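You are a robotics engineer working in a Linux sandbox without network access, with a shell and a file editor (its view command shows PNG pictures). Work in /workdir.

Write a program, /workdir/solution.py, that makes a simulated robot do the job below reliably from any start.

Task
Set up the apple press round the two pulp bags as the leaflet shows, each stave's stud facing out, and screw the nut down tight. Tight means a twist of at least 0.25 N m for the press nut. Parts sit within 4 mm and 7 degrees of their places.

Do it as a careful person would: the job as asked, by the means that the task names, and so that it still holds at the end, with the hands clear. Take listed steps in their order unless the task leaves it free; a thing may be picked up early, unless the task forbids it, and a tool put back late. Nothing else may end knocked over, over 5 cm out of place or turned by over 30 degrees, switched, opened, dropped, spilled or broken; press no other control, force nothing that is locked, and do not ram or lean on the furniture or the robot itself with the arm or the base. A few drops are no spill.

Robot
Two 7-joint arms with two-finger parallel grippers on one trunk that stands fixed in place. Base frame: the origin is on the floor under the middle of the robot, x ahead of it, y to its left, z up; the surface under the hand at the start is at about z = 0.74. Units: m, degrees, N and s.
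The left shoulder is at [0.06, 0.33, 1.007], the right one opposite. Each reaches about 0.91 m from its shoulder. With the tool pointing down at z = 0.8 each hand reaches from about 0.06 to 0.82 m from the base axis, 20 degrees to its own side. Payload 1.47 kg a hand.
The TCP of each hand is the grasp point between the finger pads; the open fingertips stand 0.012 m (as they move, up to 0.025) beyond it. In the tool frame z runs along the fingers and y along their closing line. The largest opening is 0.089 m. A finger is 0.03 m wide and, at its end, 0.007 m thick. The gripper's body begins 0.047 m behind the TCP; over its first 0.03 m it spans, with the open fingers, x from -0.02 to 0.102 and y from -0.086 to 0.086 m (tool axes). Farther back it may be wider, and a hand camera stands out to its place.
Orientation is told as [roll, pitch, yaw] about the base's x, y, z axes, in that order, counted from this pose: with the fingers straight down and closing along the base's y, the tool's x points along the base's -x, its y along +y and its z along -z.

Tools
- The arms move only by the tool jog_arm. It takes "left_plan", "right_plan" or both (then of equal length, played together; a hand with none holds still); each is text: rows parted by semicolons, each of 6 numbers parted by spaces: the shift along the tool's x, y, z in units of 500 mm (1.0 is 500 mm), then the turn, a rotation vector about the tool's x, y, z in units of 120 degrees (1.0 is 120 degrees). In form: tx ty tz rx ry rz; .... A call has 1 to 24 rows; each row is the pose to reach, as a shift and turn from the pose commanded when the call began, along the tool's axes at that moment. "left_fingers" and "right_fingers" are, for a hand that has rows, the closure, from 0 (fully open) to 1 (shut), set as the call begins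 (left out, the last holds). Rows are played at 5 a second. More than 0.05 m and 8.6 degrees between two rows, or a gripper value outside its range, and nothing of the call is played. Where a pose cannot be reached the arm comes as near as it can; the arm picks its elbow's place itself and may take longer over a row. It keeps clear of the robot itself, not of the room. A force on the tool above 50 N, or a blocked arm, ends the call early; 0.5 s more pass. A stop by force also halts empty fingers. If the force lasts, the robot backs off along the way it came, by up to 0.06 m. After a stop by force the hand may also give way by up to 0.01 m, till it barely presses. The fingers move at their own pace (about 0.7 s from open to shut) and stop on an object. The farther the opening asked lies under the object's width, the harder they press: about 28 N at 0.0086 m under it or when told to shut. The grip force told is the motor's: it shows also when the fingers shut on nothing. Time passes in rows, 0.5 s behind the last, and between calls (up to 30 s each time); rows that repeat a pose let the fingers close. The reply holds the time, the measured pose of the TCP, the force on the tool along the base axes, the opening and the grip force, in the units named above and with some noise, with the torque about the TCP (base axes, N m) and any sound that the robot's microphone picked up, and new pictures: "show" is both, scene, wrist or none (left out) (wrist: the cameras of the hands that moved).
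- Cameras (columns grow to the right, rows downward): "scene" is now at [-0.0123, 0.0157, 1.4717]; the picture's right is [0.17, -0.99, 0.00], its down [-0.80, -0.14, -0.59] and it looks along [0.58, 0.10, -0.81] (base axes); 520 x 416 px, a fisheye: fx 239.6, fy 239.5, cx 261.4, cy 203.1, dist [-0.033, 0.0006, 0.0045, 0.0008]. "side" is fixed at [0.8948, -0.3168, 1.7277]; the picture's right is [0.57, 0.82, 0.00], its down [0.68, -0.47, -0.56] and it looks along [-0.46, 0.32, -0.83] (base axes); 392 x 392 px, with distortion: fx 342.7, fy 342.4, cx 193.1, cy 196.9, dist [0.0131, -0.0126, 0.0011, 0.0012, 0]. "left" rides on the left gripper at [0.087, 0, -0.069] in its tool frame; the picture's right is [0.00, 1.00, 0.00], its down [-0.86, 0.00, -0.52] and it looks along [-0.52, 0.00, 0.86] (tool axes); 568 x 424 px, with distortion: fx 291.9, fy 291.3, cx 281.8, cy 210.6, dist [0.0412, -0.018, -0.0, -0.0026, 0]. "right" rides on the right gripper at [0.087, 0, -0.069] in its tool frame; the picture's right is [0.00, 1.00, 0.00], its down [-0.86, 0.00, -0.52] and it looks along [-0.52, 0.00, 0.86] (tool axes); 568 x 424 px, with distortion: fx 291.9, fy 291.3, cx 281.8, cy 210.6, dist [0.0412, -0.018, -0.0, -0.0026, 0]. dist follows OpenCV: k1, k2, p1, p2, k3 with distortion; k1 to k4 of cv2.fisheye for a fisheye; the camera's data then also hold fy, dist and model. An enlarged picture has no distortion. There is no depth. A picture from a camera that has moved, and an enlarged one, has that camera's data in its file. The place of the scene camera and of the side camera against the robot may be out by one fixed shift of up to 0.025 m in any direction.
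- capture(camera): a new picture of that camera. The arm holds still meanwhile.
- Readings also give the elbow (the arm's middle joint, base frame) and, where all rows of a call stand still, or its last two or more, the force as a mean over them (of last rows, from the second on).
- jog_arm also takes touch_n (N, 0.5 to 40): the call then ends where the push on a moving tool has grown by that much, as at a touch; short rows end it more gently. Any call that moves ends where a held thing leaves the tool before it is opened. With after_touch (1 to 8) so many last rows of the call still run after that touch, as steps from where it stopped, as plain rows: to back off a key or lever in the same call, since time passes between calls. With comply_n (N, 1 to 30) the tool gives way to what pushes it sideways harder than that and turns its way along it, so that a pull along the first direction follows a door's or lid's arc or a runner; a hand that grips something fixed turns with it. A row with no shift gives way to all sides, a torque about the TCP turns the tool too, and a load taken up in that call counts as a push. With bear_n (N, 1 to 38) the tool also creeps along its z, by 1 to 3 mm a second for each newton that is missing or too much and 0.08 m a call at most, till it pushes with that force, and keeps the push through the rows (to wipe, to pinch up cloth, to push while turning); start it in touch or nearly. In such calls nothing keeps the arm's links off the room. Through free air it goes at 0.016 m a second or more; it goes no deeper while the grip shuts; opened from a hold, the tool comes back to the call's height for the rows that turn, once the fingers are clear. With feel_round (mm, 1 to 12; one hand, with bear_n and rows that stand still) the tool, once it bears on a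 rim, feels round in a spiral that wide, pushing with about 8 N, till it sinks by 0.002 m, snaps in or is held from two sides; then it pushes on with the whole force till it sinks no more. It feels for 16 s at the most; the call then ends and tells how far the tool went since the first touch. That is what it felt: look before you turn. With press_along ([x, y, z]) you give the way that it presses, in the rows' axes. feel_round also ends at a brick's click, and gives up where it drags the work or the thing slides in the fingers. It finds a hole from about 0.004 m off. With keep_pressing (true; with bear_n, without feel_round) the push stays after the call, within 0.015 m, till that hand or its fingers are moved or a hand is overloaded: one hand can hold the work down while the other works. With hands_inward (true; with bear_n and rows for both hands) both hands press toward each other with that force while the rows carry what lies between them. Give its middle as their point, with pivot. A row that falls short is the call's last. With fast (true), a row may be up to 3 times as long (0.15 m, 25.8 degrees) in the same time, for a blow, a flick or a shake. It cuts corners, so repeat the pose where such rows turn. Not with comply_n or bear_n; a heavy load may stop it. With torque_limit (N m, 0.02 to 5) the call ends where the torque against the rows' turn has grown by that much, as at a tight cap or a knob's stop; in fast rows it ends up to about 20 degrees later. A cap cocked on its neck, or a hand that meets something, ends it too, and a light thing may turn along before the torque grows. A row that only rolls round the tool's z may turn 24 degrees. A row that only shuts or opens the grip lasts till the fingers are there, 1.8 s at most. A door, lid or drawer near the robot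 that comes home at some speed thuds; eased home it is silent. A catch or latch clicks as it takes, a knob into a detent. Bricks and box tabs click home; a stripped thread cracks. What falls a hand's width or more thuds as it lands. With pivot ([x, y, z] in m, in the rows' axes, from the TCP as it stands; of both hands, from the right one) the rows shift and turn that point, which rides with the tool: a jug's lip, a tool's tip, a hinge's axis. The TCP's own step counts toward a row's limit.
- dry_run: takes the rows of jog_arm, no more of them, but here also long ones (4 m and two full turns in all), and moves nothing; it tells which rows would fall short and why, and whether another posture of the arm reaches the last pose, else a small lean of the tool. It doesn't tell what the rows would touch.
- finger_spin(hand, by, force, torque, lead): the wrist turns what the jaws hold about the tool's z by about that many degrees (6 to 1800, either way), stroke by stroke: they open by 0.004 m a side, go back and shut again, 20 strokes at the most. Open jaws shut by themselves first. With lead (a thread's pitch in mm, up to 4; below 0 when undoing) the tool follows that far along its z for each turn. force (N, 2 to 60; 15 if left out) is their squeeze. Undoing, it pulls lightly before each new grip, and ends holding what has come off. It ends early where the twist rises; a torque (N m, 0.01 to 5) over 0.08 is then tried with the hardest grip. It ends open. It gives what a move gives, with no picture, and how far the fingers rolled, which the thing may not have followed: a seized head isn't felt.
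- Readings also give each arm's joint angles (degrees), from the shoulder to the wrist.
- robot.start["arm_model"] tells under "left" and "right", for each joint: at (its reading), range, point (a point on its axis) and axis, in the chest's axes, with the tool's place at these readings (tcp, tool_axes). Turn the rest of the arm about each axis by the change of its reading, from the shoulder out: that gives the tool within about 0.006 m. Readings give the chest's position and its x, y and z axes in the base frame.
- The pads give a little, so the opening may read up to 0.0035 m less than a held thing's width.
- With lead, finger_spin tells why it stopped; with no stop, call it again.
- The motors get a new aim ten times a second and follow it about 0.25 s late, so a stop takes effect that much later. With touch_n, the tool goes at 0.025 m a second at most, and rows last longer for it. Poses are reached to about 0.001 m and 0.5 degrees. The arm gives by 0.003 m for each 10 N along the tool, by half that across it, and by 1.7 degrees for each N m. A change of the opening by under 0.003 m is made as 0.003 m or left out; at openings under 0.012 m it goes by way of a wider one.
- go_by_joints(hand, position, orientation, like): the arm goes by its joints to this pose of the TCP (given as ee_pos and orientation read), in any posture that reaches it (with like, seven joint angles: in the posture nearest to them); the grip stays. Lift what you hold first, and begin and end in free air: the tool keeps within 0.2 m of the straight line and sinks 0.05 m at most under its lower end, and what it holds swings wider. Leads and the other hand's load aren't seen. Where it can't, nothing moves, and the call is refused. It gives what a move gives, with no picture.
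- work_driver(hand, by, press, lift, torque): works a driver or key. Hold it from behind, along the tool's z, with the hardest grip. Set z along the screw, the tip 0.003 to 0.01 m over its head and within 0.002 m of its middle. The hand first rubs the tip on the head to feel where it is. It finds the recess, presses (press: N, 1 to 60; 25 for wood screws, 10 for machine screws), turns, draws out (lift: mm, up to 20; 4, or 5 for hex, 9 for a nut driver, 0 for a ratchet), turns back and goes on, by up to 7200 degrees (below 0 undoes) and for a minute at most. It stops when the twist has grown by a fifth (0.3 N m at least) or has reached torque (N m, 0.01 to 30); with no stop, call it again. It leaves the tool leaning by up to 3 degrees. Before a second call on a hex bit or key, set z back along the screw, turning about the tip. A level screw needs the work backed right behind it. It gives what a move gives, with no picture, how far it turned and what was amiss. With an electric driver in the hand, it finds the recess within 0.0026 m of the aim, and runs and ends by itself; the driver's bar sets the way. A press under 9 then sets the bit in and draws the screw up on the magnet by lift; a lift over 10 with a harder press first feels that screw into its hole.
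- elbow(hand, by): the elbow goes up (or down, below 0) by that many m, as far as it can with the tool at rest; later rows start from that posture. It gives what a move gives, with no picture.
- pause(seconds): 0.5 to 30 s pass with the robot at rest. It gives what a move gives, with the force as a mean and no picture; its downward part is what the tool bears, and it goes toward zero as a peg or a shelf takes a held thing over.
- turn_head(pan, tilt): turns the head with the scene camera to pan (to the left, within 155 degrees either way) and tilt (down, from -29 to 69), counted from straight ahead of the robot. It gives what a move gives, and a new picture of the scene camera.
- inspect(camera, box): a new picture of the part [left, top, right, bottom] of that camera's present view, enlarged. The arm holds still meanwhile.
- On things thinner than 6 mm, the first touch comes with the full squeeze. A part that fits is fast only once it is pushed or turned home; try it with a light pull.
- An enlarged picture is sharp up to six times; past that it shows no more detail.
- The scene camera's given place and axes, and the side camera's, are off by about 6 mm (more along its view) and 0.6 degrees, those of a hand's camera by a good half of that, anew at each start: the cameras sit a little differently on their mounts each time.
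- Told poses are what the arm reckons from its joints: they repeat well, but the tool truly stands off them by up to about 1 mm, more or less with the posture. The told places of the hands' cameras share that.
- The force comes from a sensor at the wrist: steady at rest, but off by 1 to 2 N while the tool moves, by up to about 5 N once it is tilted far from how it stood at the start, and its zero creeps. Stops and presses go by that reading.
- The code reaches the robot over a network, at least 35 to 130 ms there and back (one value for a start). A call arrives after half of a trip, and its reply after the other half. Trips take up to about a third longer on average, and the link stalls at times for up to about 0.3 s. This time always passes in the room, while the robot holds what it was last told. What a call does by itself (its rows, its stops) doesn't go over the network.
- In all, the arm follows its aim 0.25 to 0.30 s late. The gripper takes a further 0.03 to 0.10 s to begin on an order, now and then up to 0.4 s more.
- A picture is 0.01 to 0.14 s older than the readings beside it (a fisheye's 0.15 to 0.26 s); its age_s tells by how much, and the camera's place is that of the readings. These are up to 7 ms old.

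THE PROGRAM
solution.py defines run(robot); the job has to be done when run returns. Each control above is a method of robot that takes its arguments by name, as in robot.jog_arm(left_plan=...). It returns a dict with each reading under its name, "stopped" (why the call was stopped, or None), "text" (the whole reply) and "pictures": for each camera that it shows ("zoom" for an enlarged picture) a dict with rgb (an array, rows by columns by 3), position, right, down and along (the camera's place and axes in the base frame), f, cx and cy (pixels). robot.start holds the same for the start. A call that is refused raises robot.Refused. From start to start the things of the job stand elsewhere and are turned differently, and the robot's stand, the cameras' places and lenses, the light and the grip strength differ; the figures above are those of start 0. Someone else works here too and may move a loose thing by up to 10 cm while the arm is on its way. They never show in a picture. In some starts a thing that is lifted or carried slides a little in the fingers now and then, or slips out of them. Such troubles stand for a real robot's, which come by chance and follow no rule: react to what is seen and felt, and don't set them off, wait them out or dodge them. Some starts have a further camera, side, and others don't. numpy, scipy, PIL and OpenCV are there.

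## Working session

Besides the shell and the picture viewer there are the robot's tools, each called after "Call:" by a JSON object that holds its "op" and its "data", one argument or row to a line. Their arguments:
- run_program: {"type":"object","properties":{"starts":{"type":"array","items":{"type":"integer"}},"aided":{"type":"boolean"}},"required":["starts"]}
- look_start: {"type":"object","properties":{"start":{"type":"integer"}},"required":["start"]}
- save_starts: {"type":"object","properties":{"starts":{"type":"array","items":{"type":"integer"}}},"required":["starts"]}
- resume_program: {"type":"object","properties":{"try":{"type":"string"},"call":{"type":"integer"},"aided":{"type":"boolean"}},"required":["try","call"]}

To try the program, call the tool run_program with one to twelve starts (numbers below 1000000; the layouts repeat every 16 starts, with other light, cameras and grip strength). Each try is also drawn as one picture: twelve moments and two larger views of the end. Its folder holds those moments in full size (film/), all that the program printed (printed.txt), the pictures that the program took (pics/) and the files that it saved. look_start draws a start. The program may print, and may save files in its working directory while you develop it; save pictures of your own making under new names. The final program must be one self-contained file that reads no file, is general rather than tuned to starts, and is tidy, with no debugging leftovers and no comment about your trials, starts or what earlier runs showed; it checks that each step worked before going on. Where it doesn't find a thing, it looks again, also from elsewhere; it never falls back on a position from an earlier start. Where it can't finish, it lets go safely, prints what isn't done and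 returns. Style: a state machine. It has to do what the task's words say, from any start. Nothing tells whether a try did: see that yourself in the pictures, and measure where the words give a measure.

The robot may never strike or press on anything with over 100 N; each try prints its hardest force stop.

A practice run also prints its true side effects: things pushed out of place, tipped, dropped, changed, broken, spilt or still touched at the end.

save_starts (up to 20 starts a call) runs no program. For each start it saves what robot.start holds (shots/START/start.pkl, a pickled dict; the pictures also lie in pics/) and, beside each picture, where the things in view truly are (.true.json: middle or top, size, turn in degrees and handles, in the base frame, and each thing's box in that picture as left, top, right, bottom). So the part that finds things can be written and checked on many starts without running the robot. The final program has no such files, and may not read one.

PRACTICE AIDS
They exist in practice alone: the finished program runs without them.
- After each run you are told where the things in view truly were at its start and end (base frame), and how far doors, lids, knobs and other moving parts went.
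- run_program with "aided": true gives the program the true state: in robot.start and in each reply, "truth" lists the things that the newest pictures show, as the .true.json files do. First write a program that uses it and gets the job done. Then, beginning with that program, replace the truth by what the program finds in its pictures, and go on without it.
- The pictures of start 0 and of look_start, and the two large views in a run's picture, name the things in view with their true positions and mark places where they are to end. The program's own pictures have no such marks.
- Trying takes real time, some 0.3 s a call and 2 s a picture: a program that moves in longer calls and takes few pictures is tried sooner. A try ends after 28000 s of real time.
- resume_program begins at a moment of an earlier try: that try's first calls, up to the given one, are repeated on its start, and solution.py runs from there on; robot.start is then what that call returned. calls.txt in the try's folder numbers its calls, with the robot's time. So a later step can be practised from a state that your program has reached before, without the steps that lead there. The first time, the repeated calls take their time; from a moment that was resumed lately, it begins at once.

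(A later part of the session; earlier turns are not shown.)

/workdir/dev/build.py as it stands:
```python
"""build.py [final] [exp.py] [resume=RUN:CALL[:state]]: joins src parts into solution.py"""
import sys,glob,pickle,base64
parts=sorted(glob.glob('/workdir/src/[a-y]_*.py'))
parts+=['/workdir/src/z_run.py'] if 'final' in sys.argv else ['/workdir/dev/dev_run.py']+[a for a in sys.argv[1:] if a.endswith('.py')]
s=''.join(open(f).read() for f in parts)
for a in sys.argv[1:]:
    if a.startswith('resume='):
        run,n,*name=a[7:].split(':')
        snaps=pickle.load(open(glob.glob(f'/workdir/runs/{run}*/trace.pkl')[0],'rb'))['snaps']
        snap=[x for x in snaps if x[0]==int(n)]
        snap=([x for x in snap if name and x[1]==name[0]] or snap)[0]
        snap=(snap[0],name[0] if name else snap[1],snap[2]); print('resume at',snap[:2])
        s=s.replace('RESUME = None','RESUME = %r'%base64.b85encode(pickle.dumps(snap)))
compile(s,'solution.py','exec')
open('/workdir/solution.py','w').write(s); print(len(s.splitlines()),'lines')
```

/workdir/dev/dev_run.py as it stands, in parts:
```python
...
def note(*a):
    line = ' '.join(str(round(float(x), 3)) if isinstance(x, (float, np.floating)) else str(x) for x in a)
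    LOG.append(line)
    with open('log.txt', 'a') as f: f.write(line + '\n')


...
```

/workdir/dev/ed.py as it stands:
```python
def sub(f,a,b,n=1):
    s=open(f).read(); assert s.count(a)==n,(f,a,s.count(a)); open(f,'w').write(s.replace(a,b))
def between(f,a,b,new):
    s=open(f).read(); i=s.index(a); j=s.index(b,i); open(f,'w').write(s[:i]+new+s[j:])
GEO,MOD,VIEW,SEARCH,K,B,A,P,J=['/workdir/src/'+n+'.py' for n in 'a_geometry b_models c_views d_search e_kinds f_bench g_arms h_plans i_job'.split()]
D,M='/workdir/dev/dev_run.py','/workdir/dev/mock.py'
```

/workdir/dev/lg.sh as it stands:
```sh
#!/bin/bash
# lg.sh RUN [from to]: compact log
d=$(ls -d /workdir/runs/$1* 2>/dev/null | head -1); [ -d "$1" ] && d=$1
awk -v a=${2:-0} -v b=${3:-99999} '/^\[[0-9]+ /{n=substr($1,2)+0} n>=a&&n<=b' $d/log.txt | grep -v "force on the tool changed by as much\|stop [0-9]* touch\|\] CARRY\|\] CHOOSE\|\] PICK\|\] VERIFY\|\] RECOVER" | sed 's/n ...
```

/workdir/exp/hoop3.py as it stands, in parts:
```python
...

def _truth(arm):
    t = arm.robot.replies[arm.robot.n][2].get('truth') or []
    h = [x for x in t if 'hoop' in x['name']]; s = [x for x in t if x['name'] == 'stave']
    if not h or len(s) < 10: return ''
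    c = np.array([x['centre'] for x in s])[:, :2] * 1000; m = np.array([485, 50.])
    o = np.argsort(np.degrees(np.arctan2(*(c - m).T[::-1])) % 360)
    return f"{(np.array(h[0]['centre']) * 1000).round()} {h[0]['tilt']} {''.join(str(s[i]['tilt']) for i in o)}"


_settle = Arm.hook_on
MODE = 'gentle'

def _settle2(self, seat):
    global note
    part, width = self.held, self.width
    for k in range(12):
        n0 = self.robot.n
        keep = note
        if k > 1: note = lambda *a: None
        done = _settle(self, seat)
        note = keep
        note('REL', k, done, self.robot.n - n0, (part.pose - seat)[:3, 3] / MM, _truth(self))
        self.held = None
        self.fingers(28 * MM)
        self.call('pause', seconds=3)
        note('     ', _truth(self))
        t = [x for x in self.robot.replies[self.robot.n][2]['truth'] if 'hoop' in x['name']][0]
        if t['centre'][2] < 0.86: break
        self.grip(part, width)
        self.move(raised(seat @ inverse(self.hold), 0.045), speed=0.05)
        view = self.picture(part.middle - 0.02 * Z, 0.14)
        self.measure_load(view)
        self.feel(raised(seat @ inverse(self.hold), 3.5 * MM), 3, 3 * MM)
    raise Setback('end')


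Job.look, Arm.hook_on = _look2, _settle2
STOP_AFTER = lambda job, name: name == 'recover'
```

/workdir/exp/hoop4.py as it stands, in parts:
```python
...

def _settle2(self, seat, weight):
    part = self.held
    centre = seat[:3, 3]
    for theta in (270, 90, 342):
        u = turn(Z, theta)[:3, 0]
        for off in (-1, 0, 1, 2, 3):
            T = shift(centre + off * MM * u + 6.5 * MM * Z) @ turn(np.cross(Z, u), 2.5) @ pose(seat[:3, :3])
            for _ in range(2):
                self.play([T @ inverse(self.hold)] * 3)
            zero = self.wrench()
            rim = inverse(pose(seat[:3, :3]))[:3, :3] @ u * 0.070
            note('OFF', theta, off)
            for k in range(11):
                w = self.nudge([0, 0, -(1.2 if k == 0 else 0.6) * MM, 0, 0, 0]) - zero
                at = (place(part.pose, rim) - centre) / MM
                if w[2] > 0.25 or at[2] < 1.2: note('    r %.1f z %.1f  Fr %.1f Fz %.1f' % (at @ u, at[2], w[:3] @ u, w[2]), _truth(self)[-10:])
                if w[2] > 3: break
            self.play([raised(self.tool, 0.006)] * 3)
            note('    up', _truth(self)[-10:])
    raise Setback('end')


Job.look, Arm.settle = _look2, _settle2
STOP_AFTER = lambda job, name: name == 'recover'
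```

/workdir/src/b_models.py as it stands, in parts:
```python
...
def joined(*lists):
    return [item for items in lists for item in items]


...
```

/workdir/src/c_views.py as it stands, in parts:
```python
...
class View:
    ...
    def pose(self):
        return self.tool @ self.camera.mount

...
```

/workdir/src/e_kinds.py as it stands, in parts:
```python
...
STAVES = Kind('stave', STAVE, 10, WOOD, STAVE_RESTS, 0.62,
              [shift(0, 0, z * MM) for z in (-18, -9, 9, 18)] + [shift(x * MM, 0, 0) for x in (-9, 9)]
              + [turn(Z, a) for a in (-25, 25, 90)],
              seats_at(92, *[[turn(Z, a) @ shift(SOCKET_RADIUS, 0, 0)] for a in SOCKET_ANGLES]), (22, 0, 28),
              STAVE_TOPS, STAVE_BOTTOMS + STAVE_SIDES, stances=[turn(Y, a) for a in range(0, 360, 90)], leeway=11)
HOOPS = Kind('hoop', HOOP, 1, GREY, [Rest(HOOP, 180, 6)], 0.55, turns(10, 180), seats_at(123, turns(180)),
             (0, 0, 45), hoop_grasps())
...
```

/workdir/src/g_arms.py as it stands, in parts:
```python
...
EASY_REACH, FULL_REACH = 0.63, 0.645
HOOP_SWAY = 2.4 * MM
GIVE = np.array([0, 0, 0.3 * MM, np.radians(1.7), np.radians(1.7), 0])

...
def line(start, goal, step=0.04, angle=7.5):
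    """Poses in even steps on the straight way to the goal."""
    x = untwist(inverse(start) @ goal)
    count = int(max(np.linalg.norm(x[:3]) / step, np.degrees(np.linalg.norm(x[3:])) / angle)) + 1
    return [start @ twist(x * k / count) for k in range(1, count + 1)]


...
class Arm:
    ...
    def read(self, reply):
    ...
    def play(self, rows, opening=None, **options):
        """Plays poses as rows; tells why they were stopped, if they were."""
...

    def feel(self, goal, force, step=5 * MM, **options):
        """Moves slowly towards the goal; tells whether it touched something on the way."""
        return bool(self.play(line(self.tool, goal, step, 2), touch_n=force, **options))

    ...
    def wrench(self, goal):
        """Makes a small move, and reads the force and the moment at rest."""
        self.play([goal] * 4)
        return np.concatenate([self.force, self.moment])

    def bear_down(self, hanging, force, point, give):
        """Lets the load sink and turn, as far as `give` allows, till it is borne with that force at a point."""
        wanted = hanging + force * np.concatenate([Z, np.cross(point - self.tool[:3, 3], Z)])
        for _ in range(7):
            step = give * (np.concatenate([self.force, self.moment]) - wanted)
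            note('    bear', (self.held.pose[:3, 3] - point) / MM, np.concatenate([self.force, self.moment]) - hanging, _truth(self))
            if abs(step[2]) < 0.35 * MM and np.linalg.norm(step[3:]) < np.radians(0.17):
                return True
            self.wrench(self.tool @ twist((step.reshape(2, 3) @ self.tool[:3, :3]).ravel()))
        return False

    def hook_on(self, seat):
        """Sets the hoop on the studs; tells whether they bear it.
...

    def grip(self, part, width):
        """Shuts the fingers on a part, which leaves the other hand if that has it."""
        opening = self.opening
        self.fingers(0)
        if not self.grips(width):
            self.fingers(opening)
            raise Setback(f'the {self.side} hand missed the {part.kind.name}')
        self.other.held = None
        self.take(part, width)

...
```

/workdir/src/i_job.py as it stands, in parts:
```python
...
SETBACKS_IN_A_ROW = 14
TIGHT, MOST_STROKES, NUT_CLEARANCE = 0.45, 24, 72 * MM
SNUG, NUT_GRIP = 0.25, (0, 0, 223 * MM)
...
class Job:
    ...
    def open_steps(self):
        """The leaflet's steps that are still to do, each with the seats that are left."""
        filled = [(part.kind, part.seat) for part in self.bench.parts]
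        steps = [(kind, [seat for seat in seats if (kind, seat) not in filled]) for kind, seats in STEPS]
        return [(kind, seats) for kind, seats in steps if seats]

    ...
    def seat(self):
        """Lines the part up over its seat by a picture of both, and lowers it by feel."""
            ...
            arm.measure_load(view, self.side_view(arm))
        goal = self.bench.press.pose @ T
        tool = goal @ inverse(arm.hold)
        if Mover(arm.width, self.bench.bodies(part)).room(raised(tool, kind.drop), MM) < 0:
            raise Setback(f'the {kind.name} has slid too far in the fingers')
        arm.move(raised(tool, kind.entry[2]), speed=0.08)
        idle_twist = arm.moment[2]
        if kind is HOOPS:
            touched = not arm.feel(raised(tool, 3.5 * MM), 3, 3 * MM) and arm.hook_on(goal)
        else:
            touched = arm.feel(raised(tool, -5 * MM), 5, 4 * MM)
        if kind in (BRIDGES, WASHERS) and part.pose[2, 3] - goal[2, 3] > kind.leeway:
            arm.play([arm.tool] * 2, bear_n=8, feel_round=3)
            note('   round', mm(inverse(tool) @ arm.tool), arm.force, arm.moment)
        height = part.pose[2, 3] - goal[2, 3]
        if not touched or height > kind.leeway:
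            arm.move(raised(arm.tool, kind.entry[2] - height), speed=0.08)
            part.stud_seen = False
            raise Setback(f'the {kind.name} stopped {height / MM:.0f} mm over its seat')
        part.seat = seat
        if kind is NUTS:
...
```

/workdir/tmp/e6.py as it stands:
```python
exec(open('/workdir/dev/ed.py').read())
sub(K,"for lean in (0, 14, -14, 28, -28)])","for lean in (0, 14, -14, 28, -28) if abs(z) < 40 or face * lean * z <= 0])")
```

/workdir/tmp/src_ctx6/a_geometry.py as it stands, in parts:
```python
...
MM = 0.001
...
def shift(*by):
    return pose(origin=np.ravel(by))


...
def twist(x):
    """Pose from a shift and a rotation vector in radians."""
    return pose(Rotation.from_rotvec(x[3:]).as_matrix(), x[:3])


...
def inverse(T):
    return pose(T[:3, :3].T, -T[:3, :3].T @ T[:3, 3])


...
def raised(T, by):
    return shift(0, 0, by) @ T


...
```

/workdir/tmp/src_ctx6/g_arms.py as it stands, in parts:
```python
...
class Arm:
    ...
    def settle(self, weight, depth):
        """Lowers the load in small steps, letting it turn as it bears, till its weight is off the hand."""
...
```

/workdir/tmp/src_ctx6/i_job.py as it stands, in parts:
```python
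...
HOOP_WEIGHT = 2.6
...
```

```bash
cd /workdir; W=170 dev/lg.sh 028 | tail -n +6 | grep -v " grip\| feel\| load" | head -120
```

```text
 press press base q 0.743 n 99 [-0. -0.3 0. -0. 0. -0.1]
 press press base q 0.854 n 261 [0.8 0.4 0. -0. 0. 0. ]
 bear [-0.17 -71.73 2.14] [0. 0. 0. 0. 0. 0.] [485. 48. 872.] 0 0000000000
 bear [-0.27 -71.83 0.94] [0. 0.2 0.1 -0.05 -0.01 0.01] [485. 48. 871.] 0 0000000000
 bear [-0.11 -71.72 0.86] [0.3 0.5 4. -0.11 0.09 0. ] [485. 48. 871.] 1 0000000000
 bear [0.09 -72.42 0.96] [-0.1 1. 5.3 -0.14 0.1 0. ] [485. 48. 871.] 1 0001000000
 bear [-0.88 2.24 1.02] [0.4 -0.1 5.5 -0.16 0.08 0. ] [484. 52. 870.] 1 0122000000
 bear [-0.72 2.51 0.58] [-0.1 -0.2 5.7 -0.25 0. 0.01] [484. 52. 870.] 0 0222001110
 bear [-0.72 2.51 0.58] [0. -0.2 5.6 -0.27 0. 0.01] [484. 52. 870.] 0 0222001110
 bear [-0.78 2.26 0.52] [-0.2 0.1 5.6 -0.45 0. -0.02] [484. 52. 870.] 0 0122000000
REL 0 True 11 [0.02 0.5 0.66] [485. 50. 870.] 0 1100010000
 [482. 52. 869.] 15 1021110122
 SETBACK the left hand missed the hoop
END 416 776.9 2.796
```

```bash
cd /workdir; cat > tmp/e.py <<'E'
exec(open('dev/ed.py').read())
between(A,'    def bear_down(','    def grip(','''    def settle(self, seat, weight):
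        """Lowers the load in small steps on to the very middle of its seat, letting it turn, till that bears it."""
        for _ in range(8):
            hanging = self.wrench(raised(seat, 2.5 * MM) @ inverse(self.hold))
            if np.linalg.norm((self.held.pose - seat)[:2, 3]) < 0.5 * MM:
                break
        unloaded = hanging + weight * np.concatenate([Z, np.cross(seat[:3, 3] - self.tool[:3, 3], Z)])
        step, touched = np.array([0, 0, -MM, 0, 0, 0]), False
        for _ in range(20):
            load = self.wrench(self.tool @ twist((step.reshape(2, 3) @ self.tool[:3, :3]).ravel())) - unloaded
            note('    settle', (self.held.pose - seat)[:3, 3] / MM, load, _truth(self))
            touched = touched or load[2] > -0.8 * weight
            if self.held.pose[2, 3] < seat[2, 3] - 3 * MM:
                break
            if abs(load[2]) < 0.3 * weight and np.linalg.norm(load[3:5]) < 0.025 * weight:
                return True
            if touched:
                step = GIVE * load
        return False

''')
sub(A,"HOOP_SWAY = 2.4 * MM\n","")
sub(J,"TIGHT, MOST","HOOP_WEIGHT, STAVE_SPREAD = 2.6, 1.7 * MM\nTIGHT, MOST")
sub(J,"and arm.hook_on(goal)","and arm.settle(goal, HOOP_WEIGHT)")
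sub(A,'''    def feel(self, goal, force, step=5 * MM, **options):
        """Moves slowly towards the goal; tells whether it touched something on the way."""
        return bool(self.play(line(self.tool, goal, step, 2), touch_n=force, **options))''','''    def feel(self, goal, force, step=5 * MM, via=()):
        """Moves slowly towards the goal; tells whether it touched something on the way."""
        legs = itertools.pairwise([self.tool, *via, goal])
        return bool(self.play(joined(*[line(a, b, step, 2) for a, b in legs]), touch_n=force))''')
sub(J,'''        else:
            touched = arm.feel(raised(tool, -5 * MM), 5, 4 * MM)
''','''        elif kind is STAVES:
            # The studs reach only just under the hoop, so each stave is stood against its socket's outer wall.
            outer = shift(STAVE_SPREAD * goal[:3, 0]) @ tool
            touched = arm.feel(raised(outer, -5 * MM), 5, 4 * MM, [raised(tool, 9 * MM), raised(outer, 5 * MM)])
        else:
            touched = arm.feel(raised(tool, -5 * MM), 5, 4 * MM)
''')
s=open('exp/hoop3.py').read()
s=s.replace('Arm.hook_on','Arm.settle').replace('def _settle2(self, seat)','def _settle2(self, seat, weight)').replace('_settle(self, seat)','_settle(self, seat, weight)')
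s=s[:s.index('def _truth')]+s[s.index('_settle = '):]
s=s.replace("STOP_AFTER = lambda job, name: name == 'recover'","STOP_AFTER = lambda job, name: name == 'recover' and job.open_steps()[0][0] is HOOPS")
s=s.replace("if t['centre'][2] < 0.86: break","if t['centre'][2] < 0.86 or t['tilt'] > 3: break")
open('exp/hoop3.py','w').write(s)
sub(D,"{''.join(str(s[i]['tilt']) for i in o)}\"","{''.join(str(s[i]['tilt']) for i in o)} r {np.linalg.norm(c - m, axis=1).mean():.2f}\"")
E
python3 tmp/e.py; python3 dev/build.py exp/hoop3.py
```

```text
2390 lines
```

Call:
{"op": "run_program", "data": {
  "starts": [1,2],
  "aided": true
}}

```text
start 1: the program ran to its end; ended at 871 s after 444 calls; force stops 0; side effects: none; picture: runs/029_start1/film.png
truly, at the start (base frame, m): pulp bag middle [0.412, 0.179, 0.784], turned 91.0 degrees; half plate middle [0.463, 0.322, 0.761], turned 53.0 degrees; pulp bag middle [0.413, 0.097, 0.784], turned -89.0 degrees; half plate middle [0.343, -0.463, 0.761], turned 67.0 degrees; stave middle [0.651, 0.045, 0.746], turned 136.0 degrees; stave middle [0.321, 0.063, 0.752], turned -47.0 degrees; stave middle [0.671, 0.148, 0.746], turned -69.0 degrees; stave middle [0.402, 0.034, 0.746], turned 88.0 degrees; stave middle [0.631, 0.307, 0.748], turned 39.0 degrees; stave middle [0.457, -0.481, 0.746], turned 123.0 degrees; stave middle [0.68, -0.289, 0.746], turned -162.0 degrees; stave middle [0.657, -0.462, 0.746], turned -155.0 degrees; stave middle [0.674, -0.382, 0.796], turned 135.0 degrees; stave middle [0.599, -0.524, 0.746], turned 99.0 degrees; press hoop middle [0.435, -0.335, 0.748], turned 0.0 degrees; bridge block middle [0.325, -0.027, 0.752], turned 95.0 degrees
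truly, at the end (base frame, m): pulp bag middle [0.533, -0.135, 0.816], turned -87.0 degrees; half plate middle [0.463, 0.322, 0.761], turned 53.0 degrees; pulp bag middle [0.531, -0.079, 0.816], turned 91.0 degrees; half plate middle [0.343, -0.463, 0.761], turned 67.0 degrees; stave middle [0.651, 0.045, 0.746], turned 136.0 degrees; stave middle [0.435, -0.341, 0.796], turned 150.0 degrees; stave middle [0.492, -0.058, 0.832], turned -141.0 degrees; stave middle [0.402, 0.034, 0.746], turned 88.0 degrees; stave middle [0.631, 0.307, 0.748], turned 39.0 degrees; stave middle [0.593, -0.086, 0.832], turned 111.0 degrees; stave middle [0.568, -0.054, 0.832], turned 147.0 degrees; stave middle [0.529, -0.039, 0.832], turned -177.0 degrees; stave middle [0.473, -0.092, 0.832], turned -105.0 degrees; stave middle [0.599, -0.524, 0.746], turned 99.0 degrees; press hoop middle [0.435, -0.335, 0.748], turned 0.0 degrees; bridge block middle [0.325, -0.027, 0.752], turned 95.0 degrees
SEAT: the right arm has no clear way
SEAT: the stave stopped 24 mm over its seat
SEAT: the stave stopped 12 mm over its seat
SEAT: the stave stopped 14 mm over its seat
SEAT: the stave stopped 16 mm over its seat
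SEAT: the stave stopped 16 mm over its seat
SEAT: the stave stopped 17 mm over its seat
SEAT: the stave stopped 17 mm over its seat
SEAT: the press base is not where it was
SEAT: the stave stopped 16 mm over its seat
SEAT: the stave stopped 16 mm over its seat
SEAT: the stave stopped 16 mm over its seat
SEAT: the press base is not where it was
SEAT: the stave stopped 16 mm over its seat
SEAT: the stave stopped 16 mm over its seat
SEAT: the stave stopped 16 mm over its seat
Not done: 5 x stave not set, 1 x hoop not set, 2 x half plate not set, 1 x bridge not set, 1 x washer not set, 1 x nut not set, nut not tight.

start 2: the program ran to its end; ended at 514 s after 236 calls; force stops 0; side effects: none; picture: runs/029_start2/film.png
truly, at the start (base frame, m): pulp bag middle [0.37, 0.276, 0.784], turned 90.0 degrees; half plate middle [0.441, 0.439, 0.761], turned 47.0 degrees; pulp bag middle [0.37, 0.194, 0.784], turned -90.0 degrees; half plate middle [0.359, -0.445, 0.761], turned -83.0 degrees; stave middle [0.453, 0.162, 0.746], turned -1.0 degrees; stave middle [0.609, 0.145, 0.751], turned -119.0 degrees; stave middle [0.581, 0.254, 0.746], turned -1.0 degrees; stave middle [0.52, 0.49, 0.746], turned 83.0 degrees; stave middle [0.484, 0.297, 0.746], turned -13.0 degrees; stave middle [0.404, -0.399, 0.748], turned 99.0 degrees; stave middle [0.369, -0.517, 0.746], turned 44.0 degrees; stave middle [0.327, -0.331, 0.746], turned -107.0 degrees; stave middle [0.619, -0.088, 0.746], turned -146.0 degrees; stave middle [0.62, -0.196, 0.746], turned -8.0 degrees; press hoop middle [0.369, -0.228, 0.748], turned 3.0 degrees; bridge block middle [0.311, 0.056, 0.752], turned -78.0 degrees
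truly, at the end (base frame, m): pulp bag middle [0.486, 0.03, 0.816], turned 90.0 degrees; half plate middle [0.441, 0.439, 0.761], turned 47.0 degrees; pulp bag middle [0.486, -0.029, 0.816], turned -91.0 degrees; half plate middle [0.359, -0.445, 0.761], turned -83.0 degrees; stave middle [0.453, 0.162, 0.746], turned -1.0 degrees; stave middle [0.446, 0.053, 0.832], turned -144.0 degrees; stave middle [0.581, 0.254, 0.746], turned -1.0 degrees; stave middle [0.524, 0.053, 0.832], turned 144.0 degrees; stave middle [0.484, 0.297, 0.746], turned -13.0 degrees; stave middle [0.404, -0.399, 0.748], turned 99.0 degrees; stave middle [0.547, 0.02, 0.832], turned 108.0 degrees; stave middle [0.327, -0.331, 0.746], turned -107.0 degrees; stave middle [0.485, 0.065, 0.832], turned -180.0 degrees; stave middle [0.369, -0.19, 0.752], turned -156.0 degrees; press hoop middle [0.369, -0.228, 0.748], turned 3.0 degrees; bridge block middle [0.311, 0.056, 0.752], turned -78.0 degrees
HAND_OVER: the right arm has no clear way
SEAT: the right arm has no clear way
SEAT: the right arm has no clear way
SEAT: the right arm has no clear way
SEAT: the right arm has no clear way
SEAT: the right arm has no clear way
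SET_DOWN: the right arm has no clear way
SEAT: the right arm has no clear way
SEAT: the right arm has no clear way
SEAT: the right arm has no clear way
SET_DOWN: the right arm has no clear way
SEAT: the right arm has no clear way
SEAT: the right arm has no clear way
SEAT: the right arm has no clear way
Not done: 1 x stave not set, 5 x stave not set, 1 x hoop not set, 2 x half plate not set, 1 x bridge not set, 1 x washer not set, 1 x nut not set, nut not tight.
```

```bash
cd /workdir && ls && wc -l src/*.py && ls dev exp && cat dev/lg.sh
```

```text
dev
exp
pics
runs
shots
solution.py
src
start0
tmp
   214 src/a_geometry.py
   136 src/b_models.py
   228 src/c_views.py
   142 src/d_search.py
   134 src/e_kinds.py
   192 src/f_bench.py
   456 src/g_arms.py
   244 src/h_plans.py
   436 src/i_job.py
     4 src/z_run.py
  2186 total
dev:
basic.py
build.py
calls.py
dev_run.py
ed.py
kin0.py
lg.sh
lib.py
mock.py
mocks.sh
mont.py
pics.py
snap.py
times.py
tools.py

exp:
common.py
e1.py
e2.py
e3.py
go_on.py
hoop.py
hoop1.py
hoop2.py
hoop3.py
hoop4.py
off.py
stud.py
#!/bin/bash
# lg.sh RUN [from to]: compact log
d=$(ls -d /workdir/runs/$1* 2>/dev/null | head -1); [ -d "$1" ] && d=$1
awk -v a=${2:-0} -v b=${3:-99999} '/^\[[0-9]+ /{n=substr($1,2)+0} n>=a&&n<=b' $d/log.txt | grep -v "force on the tool changed by as much\|stop [0-9]* touch\|\] CARRY\|\] CHOOSE\|\] PICK\|\] VERIFY\|\] RECOVER" | sed 's/np.float64//g; s/  */ /g; s/\[ /[/g; s/ c 0.0 n/ n/; s/ cpu=/,/; s/ opening / o/' | cut -c1-${W:-170}
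```

```bash
cd /workdir && cat src/i_job.py
```

```text
# ---------------------------------------------------------------- the job

# Where the left camera looks from and at, counted from the press, and how it is turned; the right one mirrors it.
CLOSE_STATIONS = [((-0.03, 0.10, 0.33), 180), ((0.02, 0.06, 0.36), 70), ((-0.16, -0.04, 0.31), 220)]
WIDE_STATIONS = [((-0.15, 0.12, 0.43), (-0.18, 0.12, 0)), ((-0.04, 0.30, 0.43), (-0.06, 0.30, 0)),
                 ((0.12, 0.16, 0.43), (0.05, 0.18, 0)), ((0.02, 0.24, 0.43), (0.18, 0.16, 0)),
                 ((0.10, 0.50, 0.43), (0.08, 0.42, 0)), ((-0.15, 0.50, 0.43), (-0.18, 0.43, 0))]
SETBACKS_IN_A_ROW = 14
HOOP_WEIGHT, STAVE_SPREAD = 2.6, 1.7 * MM
TIGHT, MOST_STROKES, NUT_CLEARANCE = 0.45, 24, 72 * MM
SNUG, NUT_GRIP = 0.25, (0, 0, 223 * MM)


class State(enum.Enum):
    """Each state is run by the job's method of that name, which gives the next one."""

    FIND_PRESS = enum.auto()
    CALIBRATE = enum.auto()
    SURVEY = enum.auto()
    CHOOSE = enum.auto()
    LOOK = enum.auto()
    PICK = enum.auto()
    DRAG = enum.auto()
    CARRY = enum.auto()
    INSPECT = enum.auto()
    HAND_OVER = enum.auto()
    SEAT = enum.auto()
    VERIFY = enum.auto()
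    SET_DOWN = enum.auto()
    SCREW = enum.auto()
    REGRIP = enum.auto()
    TIGHTEN = enum.auto()
    CHECK_NUT = enum.auto()
    RECOVER = enum.auto()
    FINISH = enum.auto()
    DONE = enum.auto()


class Job:
    """The state machine. A state that fails raises a Setback, which leads to RECOVER."""

    def __init__(self, robot):
        self.bench = Bench()
        self.arms = left, right = Arm(robot, 'left', self.bench), Arm(robot, 'right', self.bench)
        left.other, right.other = right, left
        self.planner = Planner(self.bench, self.arms)
        self.plan, self.seats, self.unsure_spot = None, [], None
        self.setbacks = self.surveys = self.parts_seen = self.strokes = self.idle_twist = 0
        self.calibrated = self.tight = False

    def run(self, state=State.FIND_PRESS):
        while state is not State.DONE:
            try:
                state = getattr(self, state.name.lower())()
            except Setback as setback:
                print(f'{state.name}: {setback}')
                self.setbacks += 1
                state = State.RECOVER if self.setbacks <= SETBACKS_IN_A_ROW else State.FINISH

    @property
    def holder(self):
        return next((arm for arm in self.arms if arm.held), None)

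    def open_steps(self):
        """The leaflet's steps that are still to do, each with the seats that are left."""
        filled = [(part.kind, part.seat) for part in self.bench.parts]
        steps = [(kind, [seat for seat in seats if (kind, seat) not in filled]) for kind, seats in STEPS]
        return [(kind, seats) for kind, seats in steps if seats]

    def park(self):
        """Sends both arms home, beginning with one that has a way."""
        with contextlib.suppress(Setback):
            self.arms[0].go_home()
        for arm in self.arms[::-1]:
            arm.go_home()

    def sidestep(self):
        """A shift of the cameras that differs from each look round to the next."""
        self.surveys += 1
        return turn(Z, 137 * self.surveys)[:3, :3] @ [0.06, 0, -0.03] * (self.surveys > 2)

    def wide_views(self, arm, aside):
        middle, mirror = self.bench.press.pose[:3, 3], np.array([1, arm.sign, 1])
        return [arm.picture() for eye, target in WIDE_STATIONS
                if arm.aim(middle + mirror * (eye + aside), middle + mirror * (target + aside * [1, 1, 0]), 180)]

    def near_views(self, spot, aside):
        arm = self.arms[int(spot[1] < self.bench.press.pose[1, 3])]
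        arm.ready_to_look()
        spot = np.array([*spot[:2], TABLE + 0.02])
        return [arm.picture() for offset in level(circle(0.11, 3, 180), 0.36)
                if arm.aim(spot + offset * [1, arm.sign, 1] + aside, spot, 180)]

    def search(self, views, middle, reach):
        self.bench.survey(views, middle[:2] - reach, middle[:2] + reach)

    # ------------------------------------------------------------ finding things

    def find_press(self):
        self.park()
        aside, views = self.sidestep(), []
        for arm in self.arms:
            arm.ready_to_look()
            if not arm.aim(aside + [0.40, arm.sign * 0.28, 1.2], aside * [2, 3, 0] + [0.52, arm.sign * 0.03, TABLE], 180):
                raise Setback(f'the {arm.side} arm cannot look over the bench')
            views.append(arm.picture())
            arm.camera.learn_colours(views[-1:])
        found = self.bench.find_press(views)
        if found is None:
            raise Setback('the press base is not in sight')
        self.bench.parts = [Part(BASES, found)]
        return State.CALIBRATE

    def calibrate(self):
        """Measures the press and the cameras' mounts from many sides, and finds all the other things."""
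        middle, aside, close, wide = self.bench.press.pose[:3, 3], self.sidestep(), [], []
        for arm in self.arms[::-1]:
            arm.ready_to_look()
            close += [arm.picture(middle + 0.07 * Z, 0.125) for eye, yaw in CLOSE_STATIONS
                      if arm.aim(middle + np.multiply(eye, [1, arm.sign, 1]), middle + 0.07 * Z, arm.sign * yaw)]
            wide += self.wide_views(arm, aside)
        self.bench.press.pose, quality = calibrate(self.bench.press.pose, close + wide)
        if quality < 0.6:
            raise Setback('the pictures of the press base do not agree')
        for arm in self.arms:
            arm.camera.learn_colours([view for view in wide if view.camera is arm.camera])
        self.search(wide, middle + 0.03 * X, [0.38, 0.7])
        self.calibrated, self.parts_seen = True, len(self.bench.parts)
        return State.CHOOSE

    def survey(self):
        """Looks round the spot that is in doubt; over the whole bench if there is none or that doesn't help."""
        spot, self.unsure_spot, aside = self.unsure_spot, None, self.sidestep()
        if spot is not None:
            self.search(self.near_views(spot, aside / 2), spot, 0.24)
            return State.SURVEY if len(self.bench.parts) < self.parts_seen else State.CHOOSE
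        views = []
        for arm in self.arms:
            arm.ready_to_look()
            views += self.wide_views(arm, aside)
        self.bench.refind_press(views)
        self.search(views, self.bench.press.pose[:3, 3] + 0.03 * X, [0.38, 0.7])
        self.parts_seen = len(self.bench.parts)
        return State.CHOOSE

    # ------------------------------------------------------------ taking a part

    def choose(self):
        """Plans to take a part for the next step; else to draw one clear, or to lay aside what is next to one."""
        if not self.open_steps():
            return State.FINISH
        kind, self.seats = self.open_steps()[0]
        parts = self.bench.strays()[:1] or self.bench.loose(kind)
        if parts and parts[0].kind is not kind:
            kind, self.seats = parts[0].kind, []
        if not parts:
            raise Setback(f'no {kind.name} is in sight')
        self.plan = self.planner.pick(parts, self.seats)[1] or self.planner.drag(parts, self.seats)[1]
        if not self.plan:
            self.plan, self.seats = self.planner.pick(self.bench.neighbours(parts), [])[1], []
        if not self.plan:
            raise Setback(f'no {kind.name} can be reached')
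        return State.LOOK

    def look(self):
        """Measures the chosen part from above it."""
        arm, part, tool, posture, way, opening = self.plan[:6]
        arm.other.go_home()
        if arm.opening > opening + 3 * MM:
            arm.fingers(opening)
        arm.travel(way[:1], postures=[posture])
        before, view = part.pose, arm.picture(part.middle, part.shape.radius + 0.035)
        if not self.bench.refit(part, [view]):
            raise Setback(f'the {part.kind.name} is not where it was')
        distance, angle = apart(part.pose @ inverse(before) @ tool, tool)
        if distance > 12 * MM or angle > 12:
            return State.CHOOSE
        if isinstance(self.plan, Drag):
            return State.DRAG
        found = self.planner.approach(arm, part, self.plan.grasp, arm.trace([tool], arm.joints))
        if not found:
            raise Setback(f'the {part.kind.name} has less room than it seemed')
        self.plan = found[1]
        return State.PICK

    def pick(self):
        arm, part, _, _, way, opening, grasp = self.plan
        if arm.ease_in(way, opening) > 2.5 * MM:
            raise Setback(f'the fingers met something on their way to the {part.kind.name}')
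        self.bench.vacated.append(part.middle[:2])
        arm.grip(part, grasp.width)
        arm.leave()
        return State.CARRY

    def drag(self):
        arm, part, tool, _, way, opening, by = self.plan
        arm.ease_in(way, opening)
        if not arm.feel(raised(tool, -0.01), 3, 2 * MM):
            raise Setback(f'the fingers found no {part.kind.name} to draw')
        arm.play([arm.tool, *line(arm.tool, shift(by) @ arm.tool, 5 * MM)], bear_n=6)
        part.pose = shift(by) @ part.pose
        arm.leave()
        self.unsure_spot, self.setbacks = part.middle, self.setbacks + 1
        return State.SURVEY

    # ------------------------------------------------------------ bringing it to its seat

    def carry(self):
        """Decides how the part in hand gets to a seat."""
        arm, self.plan = self.holder, None
        part = arm.held
        if self.seats:
            self.plan = self.planner.seating(arm, part.kind, arm.hold, arm.width, self.seats, part)[1]
            if self.plan:
                return State.INSPECT if part.kind is STAVES and not part.stud_seen else State.SEAT
        if self.seats and part.kind is STAVES:
            self.plan = self.planner.hand_over(arm, self.seats)[1]
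        return State.HAND_OVER if self.plan else State.SET_DOWN

    def check_stave(self, view):
        """Measures the stave in hand and looks for its stud; tells whether that is where it was taken to be."""
        arm = self.holder
        arm.measure_load(view)
        before = arm.held.pose
        find_stud(arm.held, [view], [arm.body], resting=False)
        arm.take(arm.held, arm.width)
        return apart(before, arm.held.pose)[1] < 90

    def inspect(self):
        """Shows the other camera the face of the stave that is likeliest to have the stud."""
        arm, self.plan = self.holder, None
        stave, other = arm.held, arm.other
        other.go_home()
        spots = self.planner.meeting_spots(other)
        facing = [2 * (1 - unit(other.chain.points[1] + 0.3 * X - T[:3, 3]) @ T[:3, 0]) for T in spots]
        arm.travel([T @ inverse(arm.hold) for T in spots], facing + np.sin(np.arange(len(spots)) * self.setbacks))
        sights = unit([(1, y, z) for y in (0, 0.6, -0.6) for z in (0.6, 0, -0.6)]) @ stave.pose[:3, :3].T
        studs = place(inverse(arm.tool) @ stave.pose, [STUD, STUD * [1, 1, -1]])
        hidden = [arm.body[0].hides(place(inverse(arm.tool), stave.middle + 0.2 * sight), studs) @ [3, 0.5]
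                  for sight in sights]
        other.look(stave.middle, sights, 0.2, np.array(hidden))
        self.check_stave(other.picture(stave.middle, 0.07))
        if not stave.stud_seen:
            raise Setback('the stud was not on the side that was looked at')
        return State.CARRY

    def hand_over(self):
        giver, stave, tool, posture, grasp, taker_posture = self.plan
        taker, opening = giver.other, grasp.width + 2 * PASSING_SLACK
        if not giver.is_at(tool):
            taker.go_home()
            giver.travel([tool], postures=[posture])
        if abs(taker.opening - opening) > 0.03:
            taker.fingers(opening)
        stand_off = backed(stave.pose @ grasp.pose, STAND_OFF)
        taker.travel([stand_off], postures=[taker.trace([stand_off], taker_posture)])
        if not self.check_stave(taker.picture(stave.middle, 0.07)):
            return State.CARRY
        if not stave.stud_seen:
            return State.INSPECT
        tool = stave.pose @ grasp.pose
        if not can_pass(inverse(giver.hold), giver.width, grasp) or apart(backed(tool, STAND_OFF), stand_off)[0] > 0.02:
            raise Setback('the stave has slid in the fingers')
        if taker.ease_in([backed(tool, STAND_OFF / 2), tool], opening) > 2.5 * MM:
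            raise Setback('the fingers met something on their way to the stave')
        taker.grip(stave, grasp.width)
        giver.fingers(giver.width + 2 * PASSING_SLACK)
        giver.move(backed(giver.tool, STAND_OFF))
        return State.CARRY

    def side_view(self, arm):
        """The other camera's view of the press and the load over it, shifted to show the press where it is."""
        other, target = arm.other, arm.held.middle - 0.04 * Z
        sights = np.vstack([level(circle(1, 12, heading(arm.tool)), height) for height in (0.7, 1.2)])
        other.look(target, sights, 0.27, 4 * abs(sights @ arm.tool[:3, 0]) + 2 * (sights @ arm.tool[:3, 0] < -0.1))
        view = other.picture(target, 0.11)
        view.tool = self.bench.press.pose @ inverse(self.bench.press_as_shown(view, [arm.body])) @ view.tool
        return view

    def seat(self):
        """Lines the part up over its seat by a picture of both, and lowers it by feel."""
        arm, part, tool, posture, opening, seat, T = self.plan
        kind = part.kind
        arm.other.go_home()
        over = self.bench.press.pose @ T @ shift(kind.entry) @ inverse(arm.hold)
        arm.travel([over], postures=[arm.trace([over], posture)])
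        view = arm.picture((part.middle + place(self.bench.press.pose @ T, kind.shape.middle)) / 2,
                           max(kind.shape.radius + 0.04, 0.085))
        arm.measure_load(view)
        self.bench.move_press(self.bench.press_as_shown(view))
        if kind is HOOPS:
            arm.measure_load(view, self.side_view(arm))
        goal = self.bench.press.pose @ T
        tool = goal @ inverse(arm.hold)
        if Mover(arm.width, self.bench.bodies(part)).room(raised(tool, kind.drop), MM) < 0:
            raise Setback(f'the {kind.name} has slid too far in the fingers')
        arm.move(raised(tool, kind.entry[2]), speed=0.08)
        idle_twist = arm.moment[2]
        if kind is HOOPS:
            touched = not arm.feel(raised(tool, 3.5 * MM), 3, 3 * MM) and arm.settle(goal, HOOP_WEIGHT)
        elif kind is STAVES:
            # The studs reach only just under the hoop, so each stave is stood against its socket's outer wall.
            outer = shift(STAVE_SPREAD * goal[:3, 0]) @ tool
            touched = arm.feel(raised(outer, -5 * MM), 5, 4 * MM, [raised(tool, 9 * MM), raised(outer, 5 * MM)])
        else:
            touched = arm.feel(raised(tool, -5 * MM), 5, 4 * MM)
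        if kind in (BRIDGES, WASHERS) and part.pose[2, 3] - goal[2, 3] > kind.leeway:
            arm.play([arm.tool] * 2, bear_n=8, feel_round=3)
            note('   round', mm(inverse(tool) @ arm.tool), arm.force, arm.moment)
        height = part.pose[2, 3] - goal[2, 3]
        if not touched or height > kind.leeway:
            arm.move(raised(arm.tool, kind.entry[2] - height), speed=0.08)
            part.stud_seen = False
            raise Setback(f'the {kind.name} stopped {height / MM:.0f} mm over its seat')
        part.seat = seat
        if kind is NUTS:
            self.idle_twist = idle_twist
            return State.SCREW
        arm.release(opening)
        part.pose = goal
        arm.leave()
        return State.VERIFY

    def verify(self):
        """Checks that the part has stayed in its seat."""
        arm, part = self.plan[:2]
        goal, views = part.pose, [arm.picture(part.middle, part.shape.radius + 0.02)]
        if not self.bench.is_seated(part, goal, views):
            for sight in level(circle(0.35, 2, 90), 1):
                arm.look(part.middle, [sight], 0.26)
                views.append(arm.picture(part.middle, part.shape.radius + 0.03))
            if not self.bench.is_seated(part, goal, views):
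                part.seat = None
                raise Setback(f'the {part.kind.name} does not sit right')
        if part.kind is STAVES and stud_mark(goal, views, self.bench.bodies(part)) < BRASS:
            part.seat, part.stud_seen = None, False
            find_stud(part, views, self.bench.bodies(part))
            raise Setback('the stave does not have its stud out')
        self.plan, self.setbacks = None, 0
        return State.CHOOSE

    def set_down(self):
        """Lays the part in hand on a free spot."""
        arm = self.holder
        self.setbacks += 1
        self.plan = self.planner.clearing(arm, self.seats)[1]
        if not self.plan:
            raise Setback(f'there is no free spot for the {arm.held.kind.name}')
        _, part, tool, posture, opening = self.plan[:5]
        arm.other.go_home()
        arm.travel([raised(tool, 0.03)], postures=[arm.trace([raised(tool, 0.03)], posture)])
        arm.feel(raised(tool, -0.02), 4)
        arm.release(opening)
        arm.leave()
        self.plan, self.unsure_spot = None, part.middle
        return State.SURVEY

    # ------------------------------------------------------------ screwing the nut down

    def screw(self):
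        """Turns the nut by half a turn about the spindle; in small steps from where the twist rises."""
        arm, press, start = self.holder, self.bench.press.pose, self.holder.tool
        rows = [press @ turn(Z, -angle) @ inverse(press) @ start for angle in np.linspace(0, 180, 24)[1:]]
        if arm.play(rows, bear_n=3, torque_limit=SNUG) or arm.moment[2] - self.idle_twist > SNUG / 2:
            note('   snug', -heading(arm.tool @ inverse(start)), arm.tool[:3, 3] / MM, arm.force, arm.moment, arm.opening / MM)
            return State.TIGHTEN
        note('   stroke', (arm.held.pose[2, 3] - TABLE) / MM, arm.tool[:3, 3] / MM, arm.force, arm.moment, arm.opening / MM)
        self.bench.move_press(shift(*(arm.tool - rows[-1])[:2, 3] / 2, 0) @ press)
        return State.REGRIP

    def tighten(self):
        arm = self.holder
        for _ in range(12):
            twist = arm.wrench(arm.tool @ turn(Z, 6))[5] - self.idle_twist
            note('   creep', heading(arm.tool), arm.tool[:3, 3] / MM, arm.force, arm.moment, arm.opening / MM, twist)
            if twist > TIGHT:
                return State.CHECK_NUT
        return State.REGRIP

    def regrip(self):
        """Opens the fingers clear of the nut's wings, goes back by half a turn and takes it again."""
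        arm, nut = self.holder, self.holder.held
        self.strokes += 1
        if self.strokes > MOST_STROKES:
            return State.FINISH
        arm.release(NUT_CLEARANCE)
        upright = frame(place(self.bench.press.pose, NUT_GRIP), arm.tool[:3, 1], -Z)
        arm.play([arm.tool @ inverse(T) for T in STROKE[1:]])
        arm.move(upright @ inverse(STROKE[-1]))
        self.idle_twist = arm.moment[2]
        arm.grip(nut, 32 * MM)
        return State.SCREW

    def check_nut(self):
        arm = self.holder
        self.tight = True
        arm.release(NUT_CLEARANCE)
        arm.leave()
        return State.FINISH

    # ------------------------------------------------------------ after a setback, and at the end

    def recover(self):
        """Gets both hands into free air, and goes on with what is held or with a fresh look."""
        if self.plan:
            self.planner.failed.append(self.plan.tool)
            self.plan, self.unsure_spot = None, self.plan.part.middle
        self.arms[0].call('pause', seconds=0.5)
        if self.holder and self.holder.held.seat is not None:
            self.holder.release(NUT_CLEARANCE)
        for arm in sorted(self.arms, key=lambda arm: arm.held is not None):
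            arm.leave()
        if self.holder:
            self.unsure_spot = None
            return State.SET_DOWN if self.setbacks % 5 == 0 else State.CARRY
        return State.SURVEY if self.calibrated else State.FIND_PRESS

    def finish(self):
        """Lets go of what is held, gets the hands clear, and tells what isn't done."""
        self.seats = []
        with contextlib.suppress(Setback):
            if self.holder:
                self.set_down()
        with contextlib.suppress(Setback):
            if arm := self.holder:
                arm.feel(raised(arm.tool, TABLE - arm.tool[2, 3]), 4)
                arm.release(arm.width + 0.01)
        for step in (*(arm.leave for arm in self.arms), self.park):
            with contextlib.suppress(Setback):
                step()
        left = [f'{len(seats)} x {kind.name} not set' for kind, seats in self.open_steps()]
        left += [] if self.tight else ['nut not tight']
        print('Not done: ' + ', '.join(left) + '.' if left else 'The press is set up and the nut is tight.')
        return State.DONE
```

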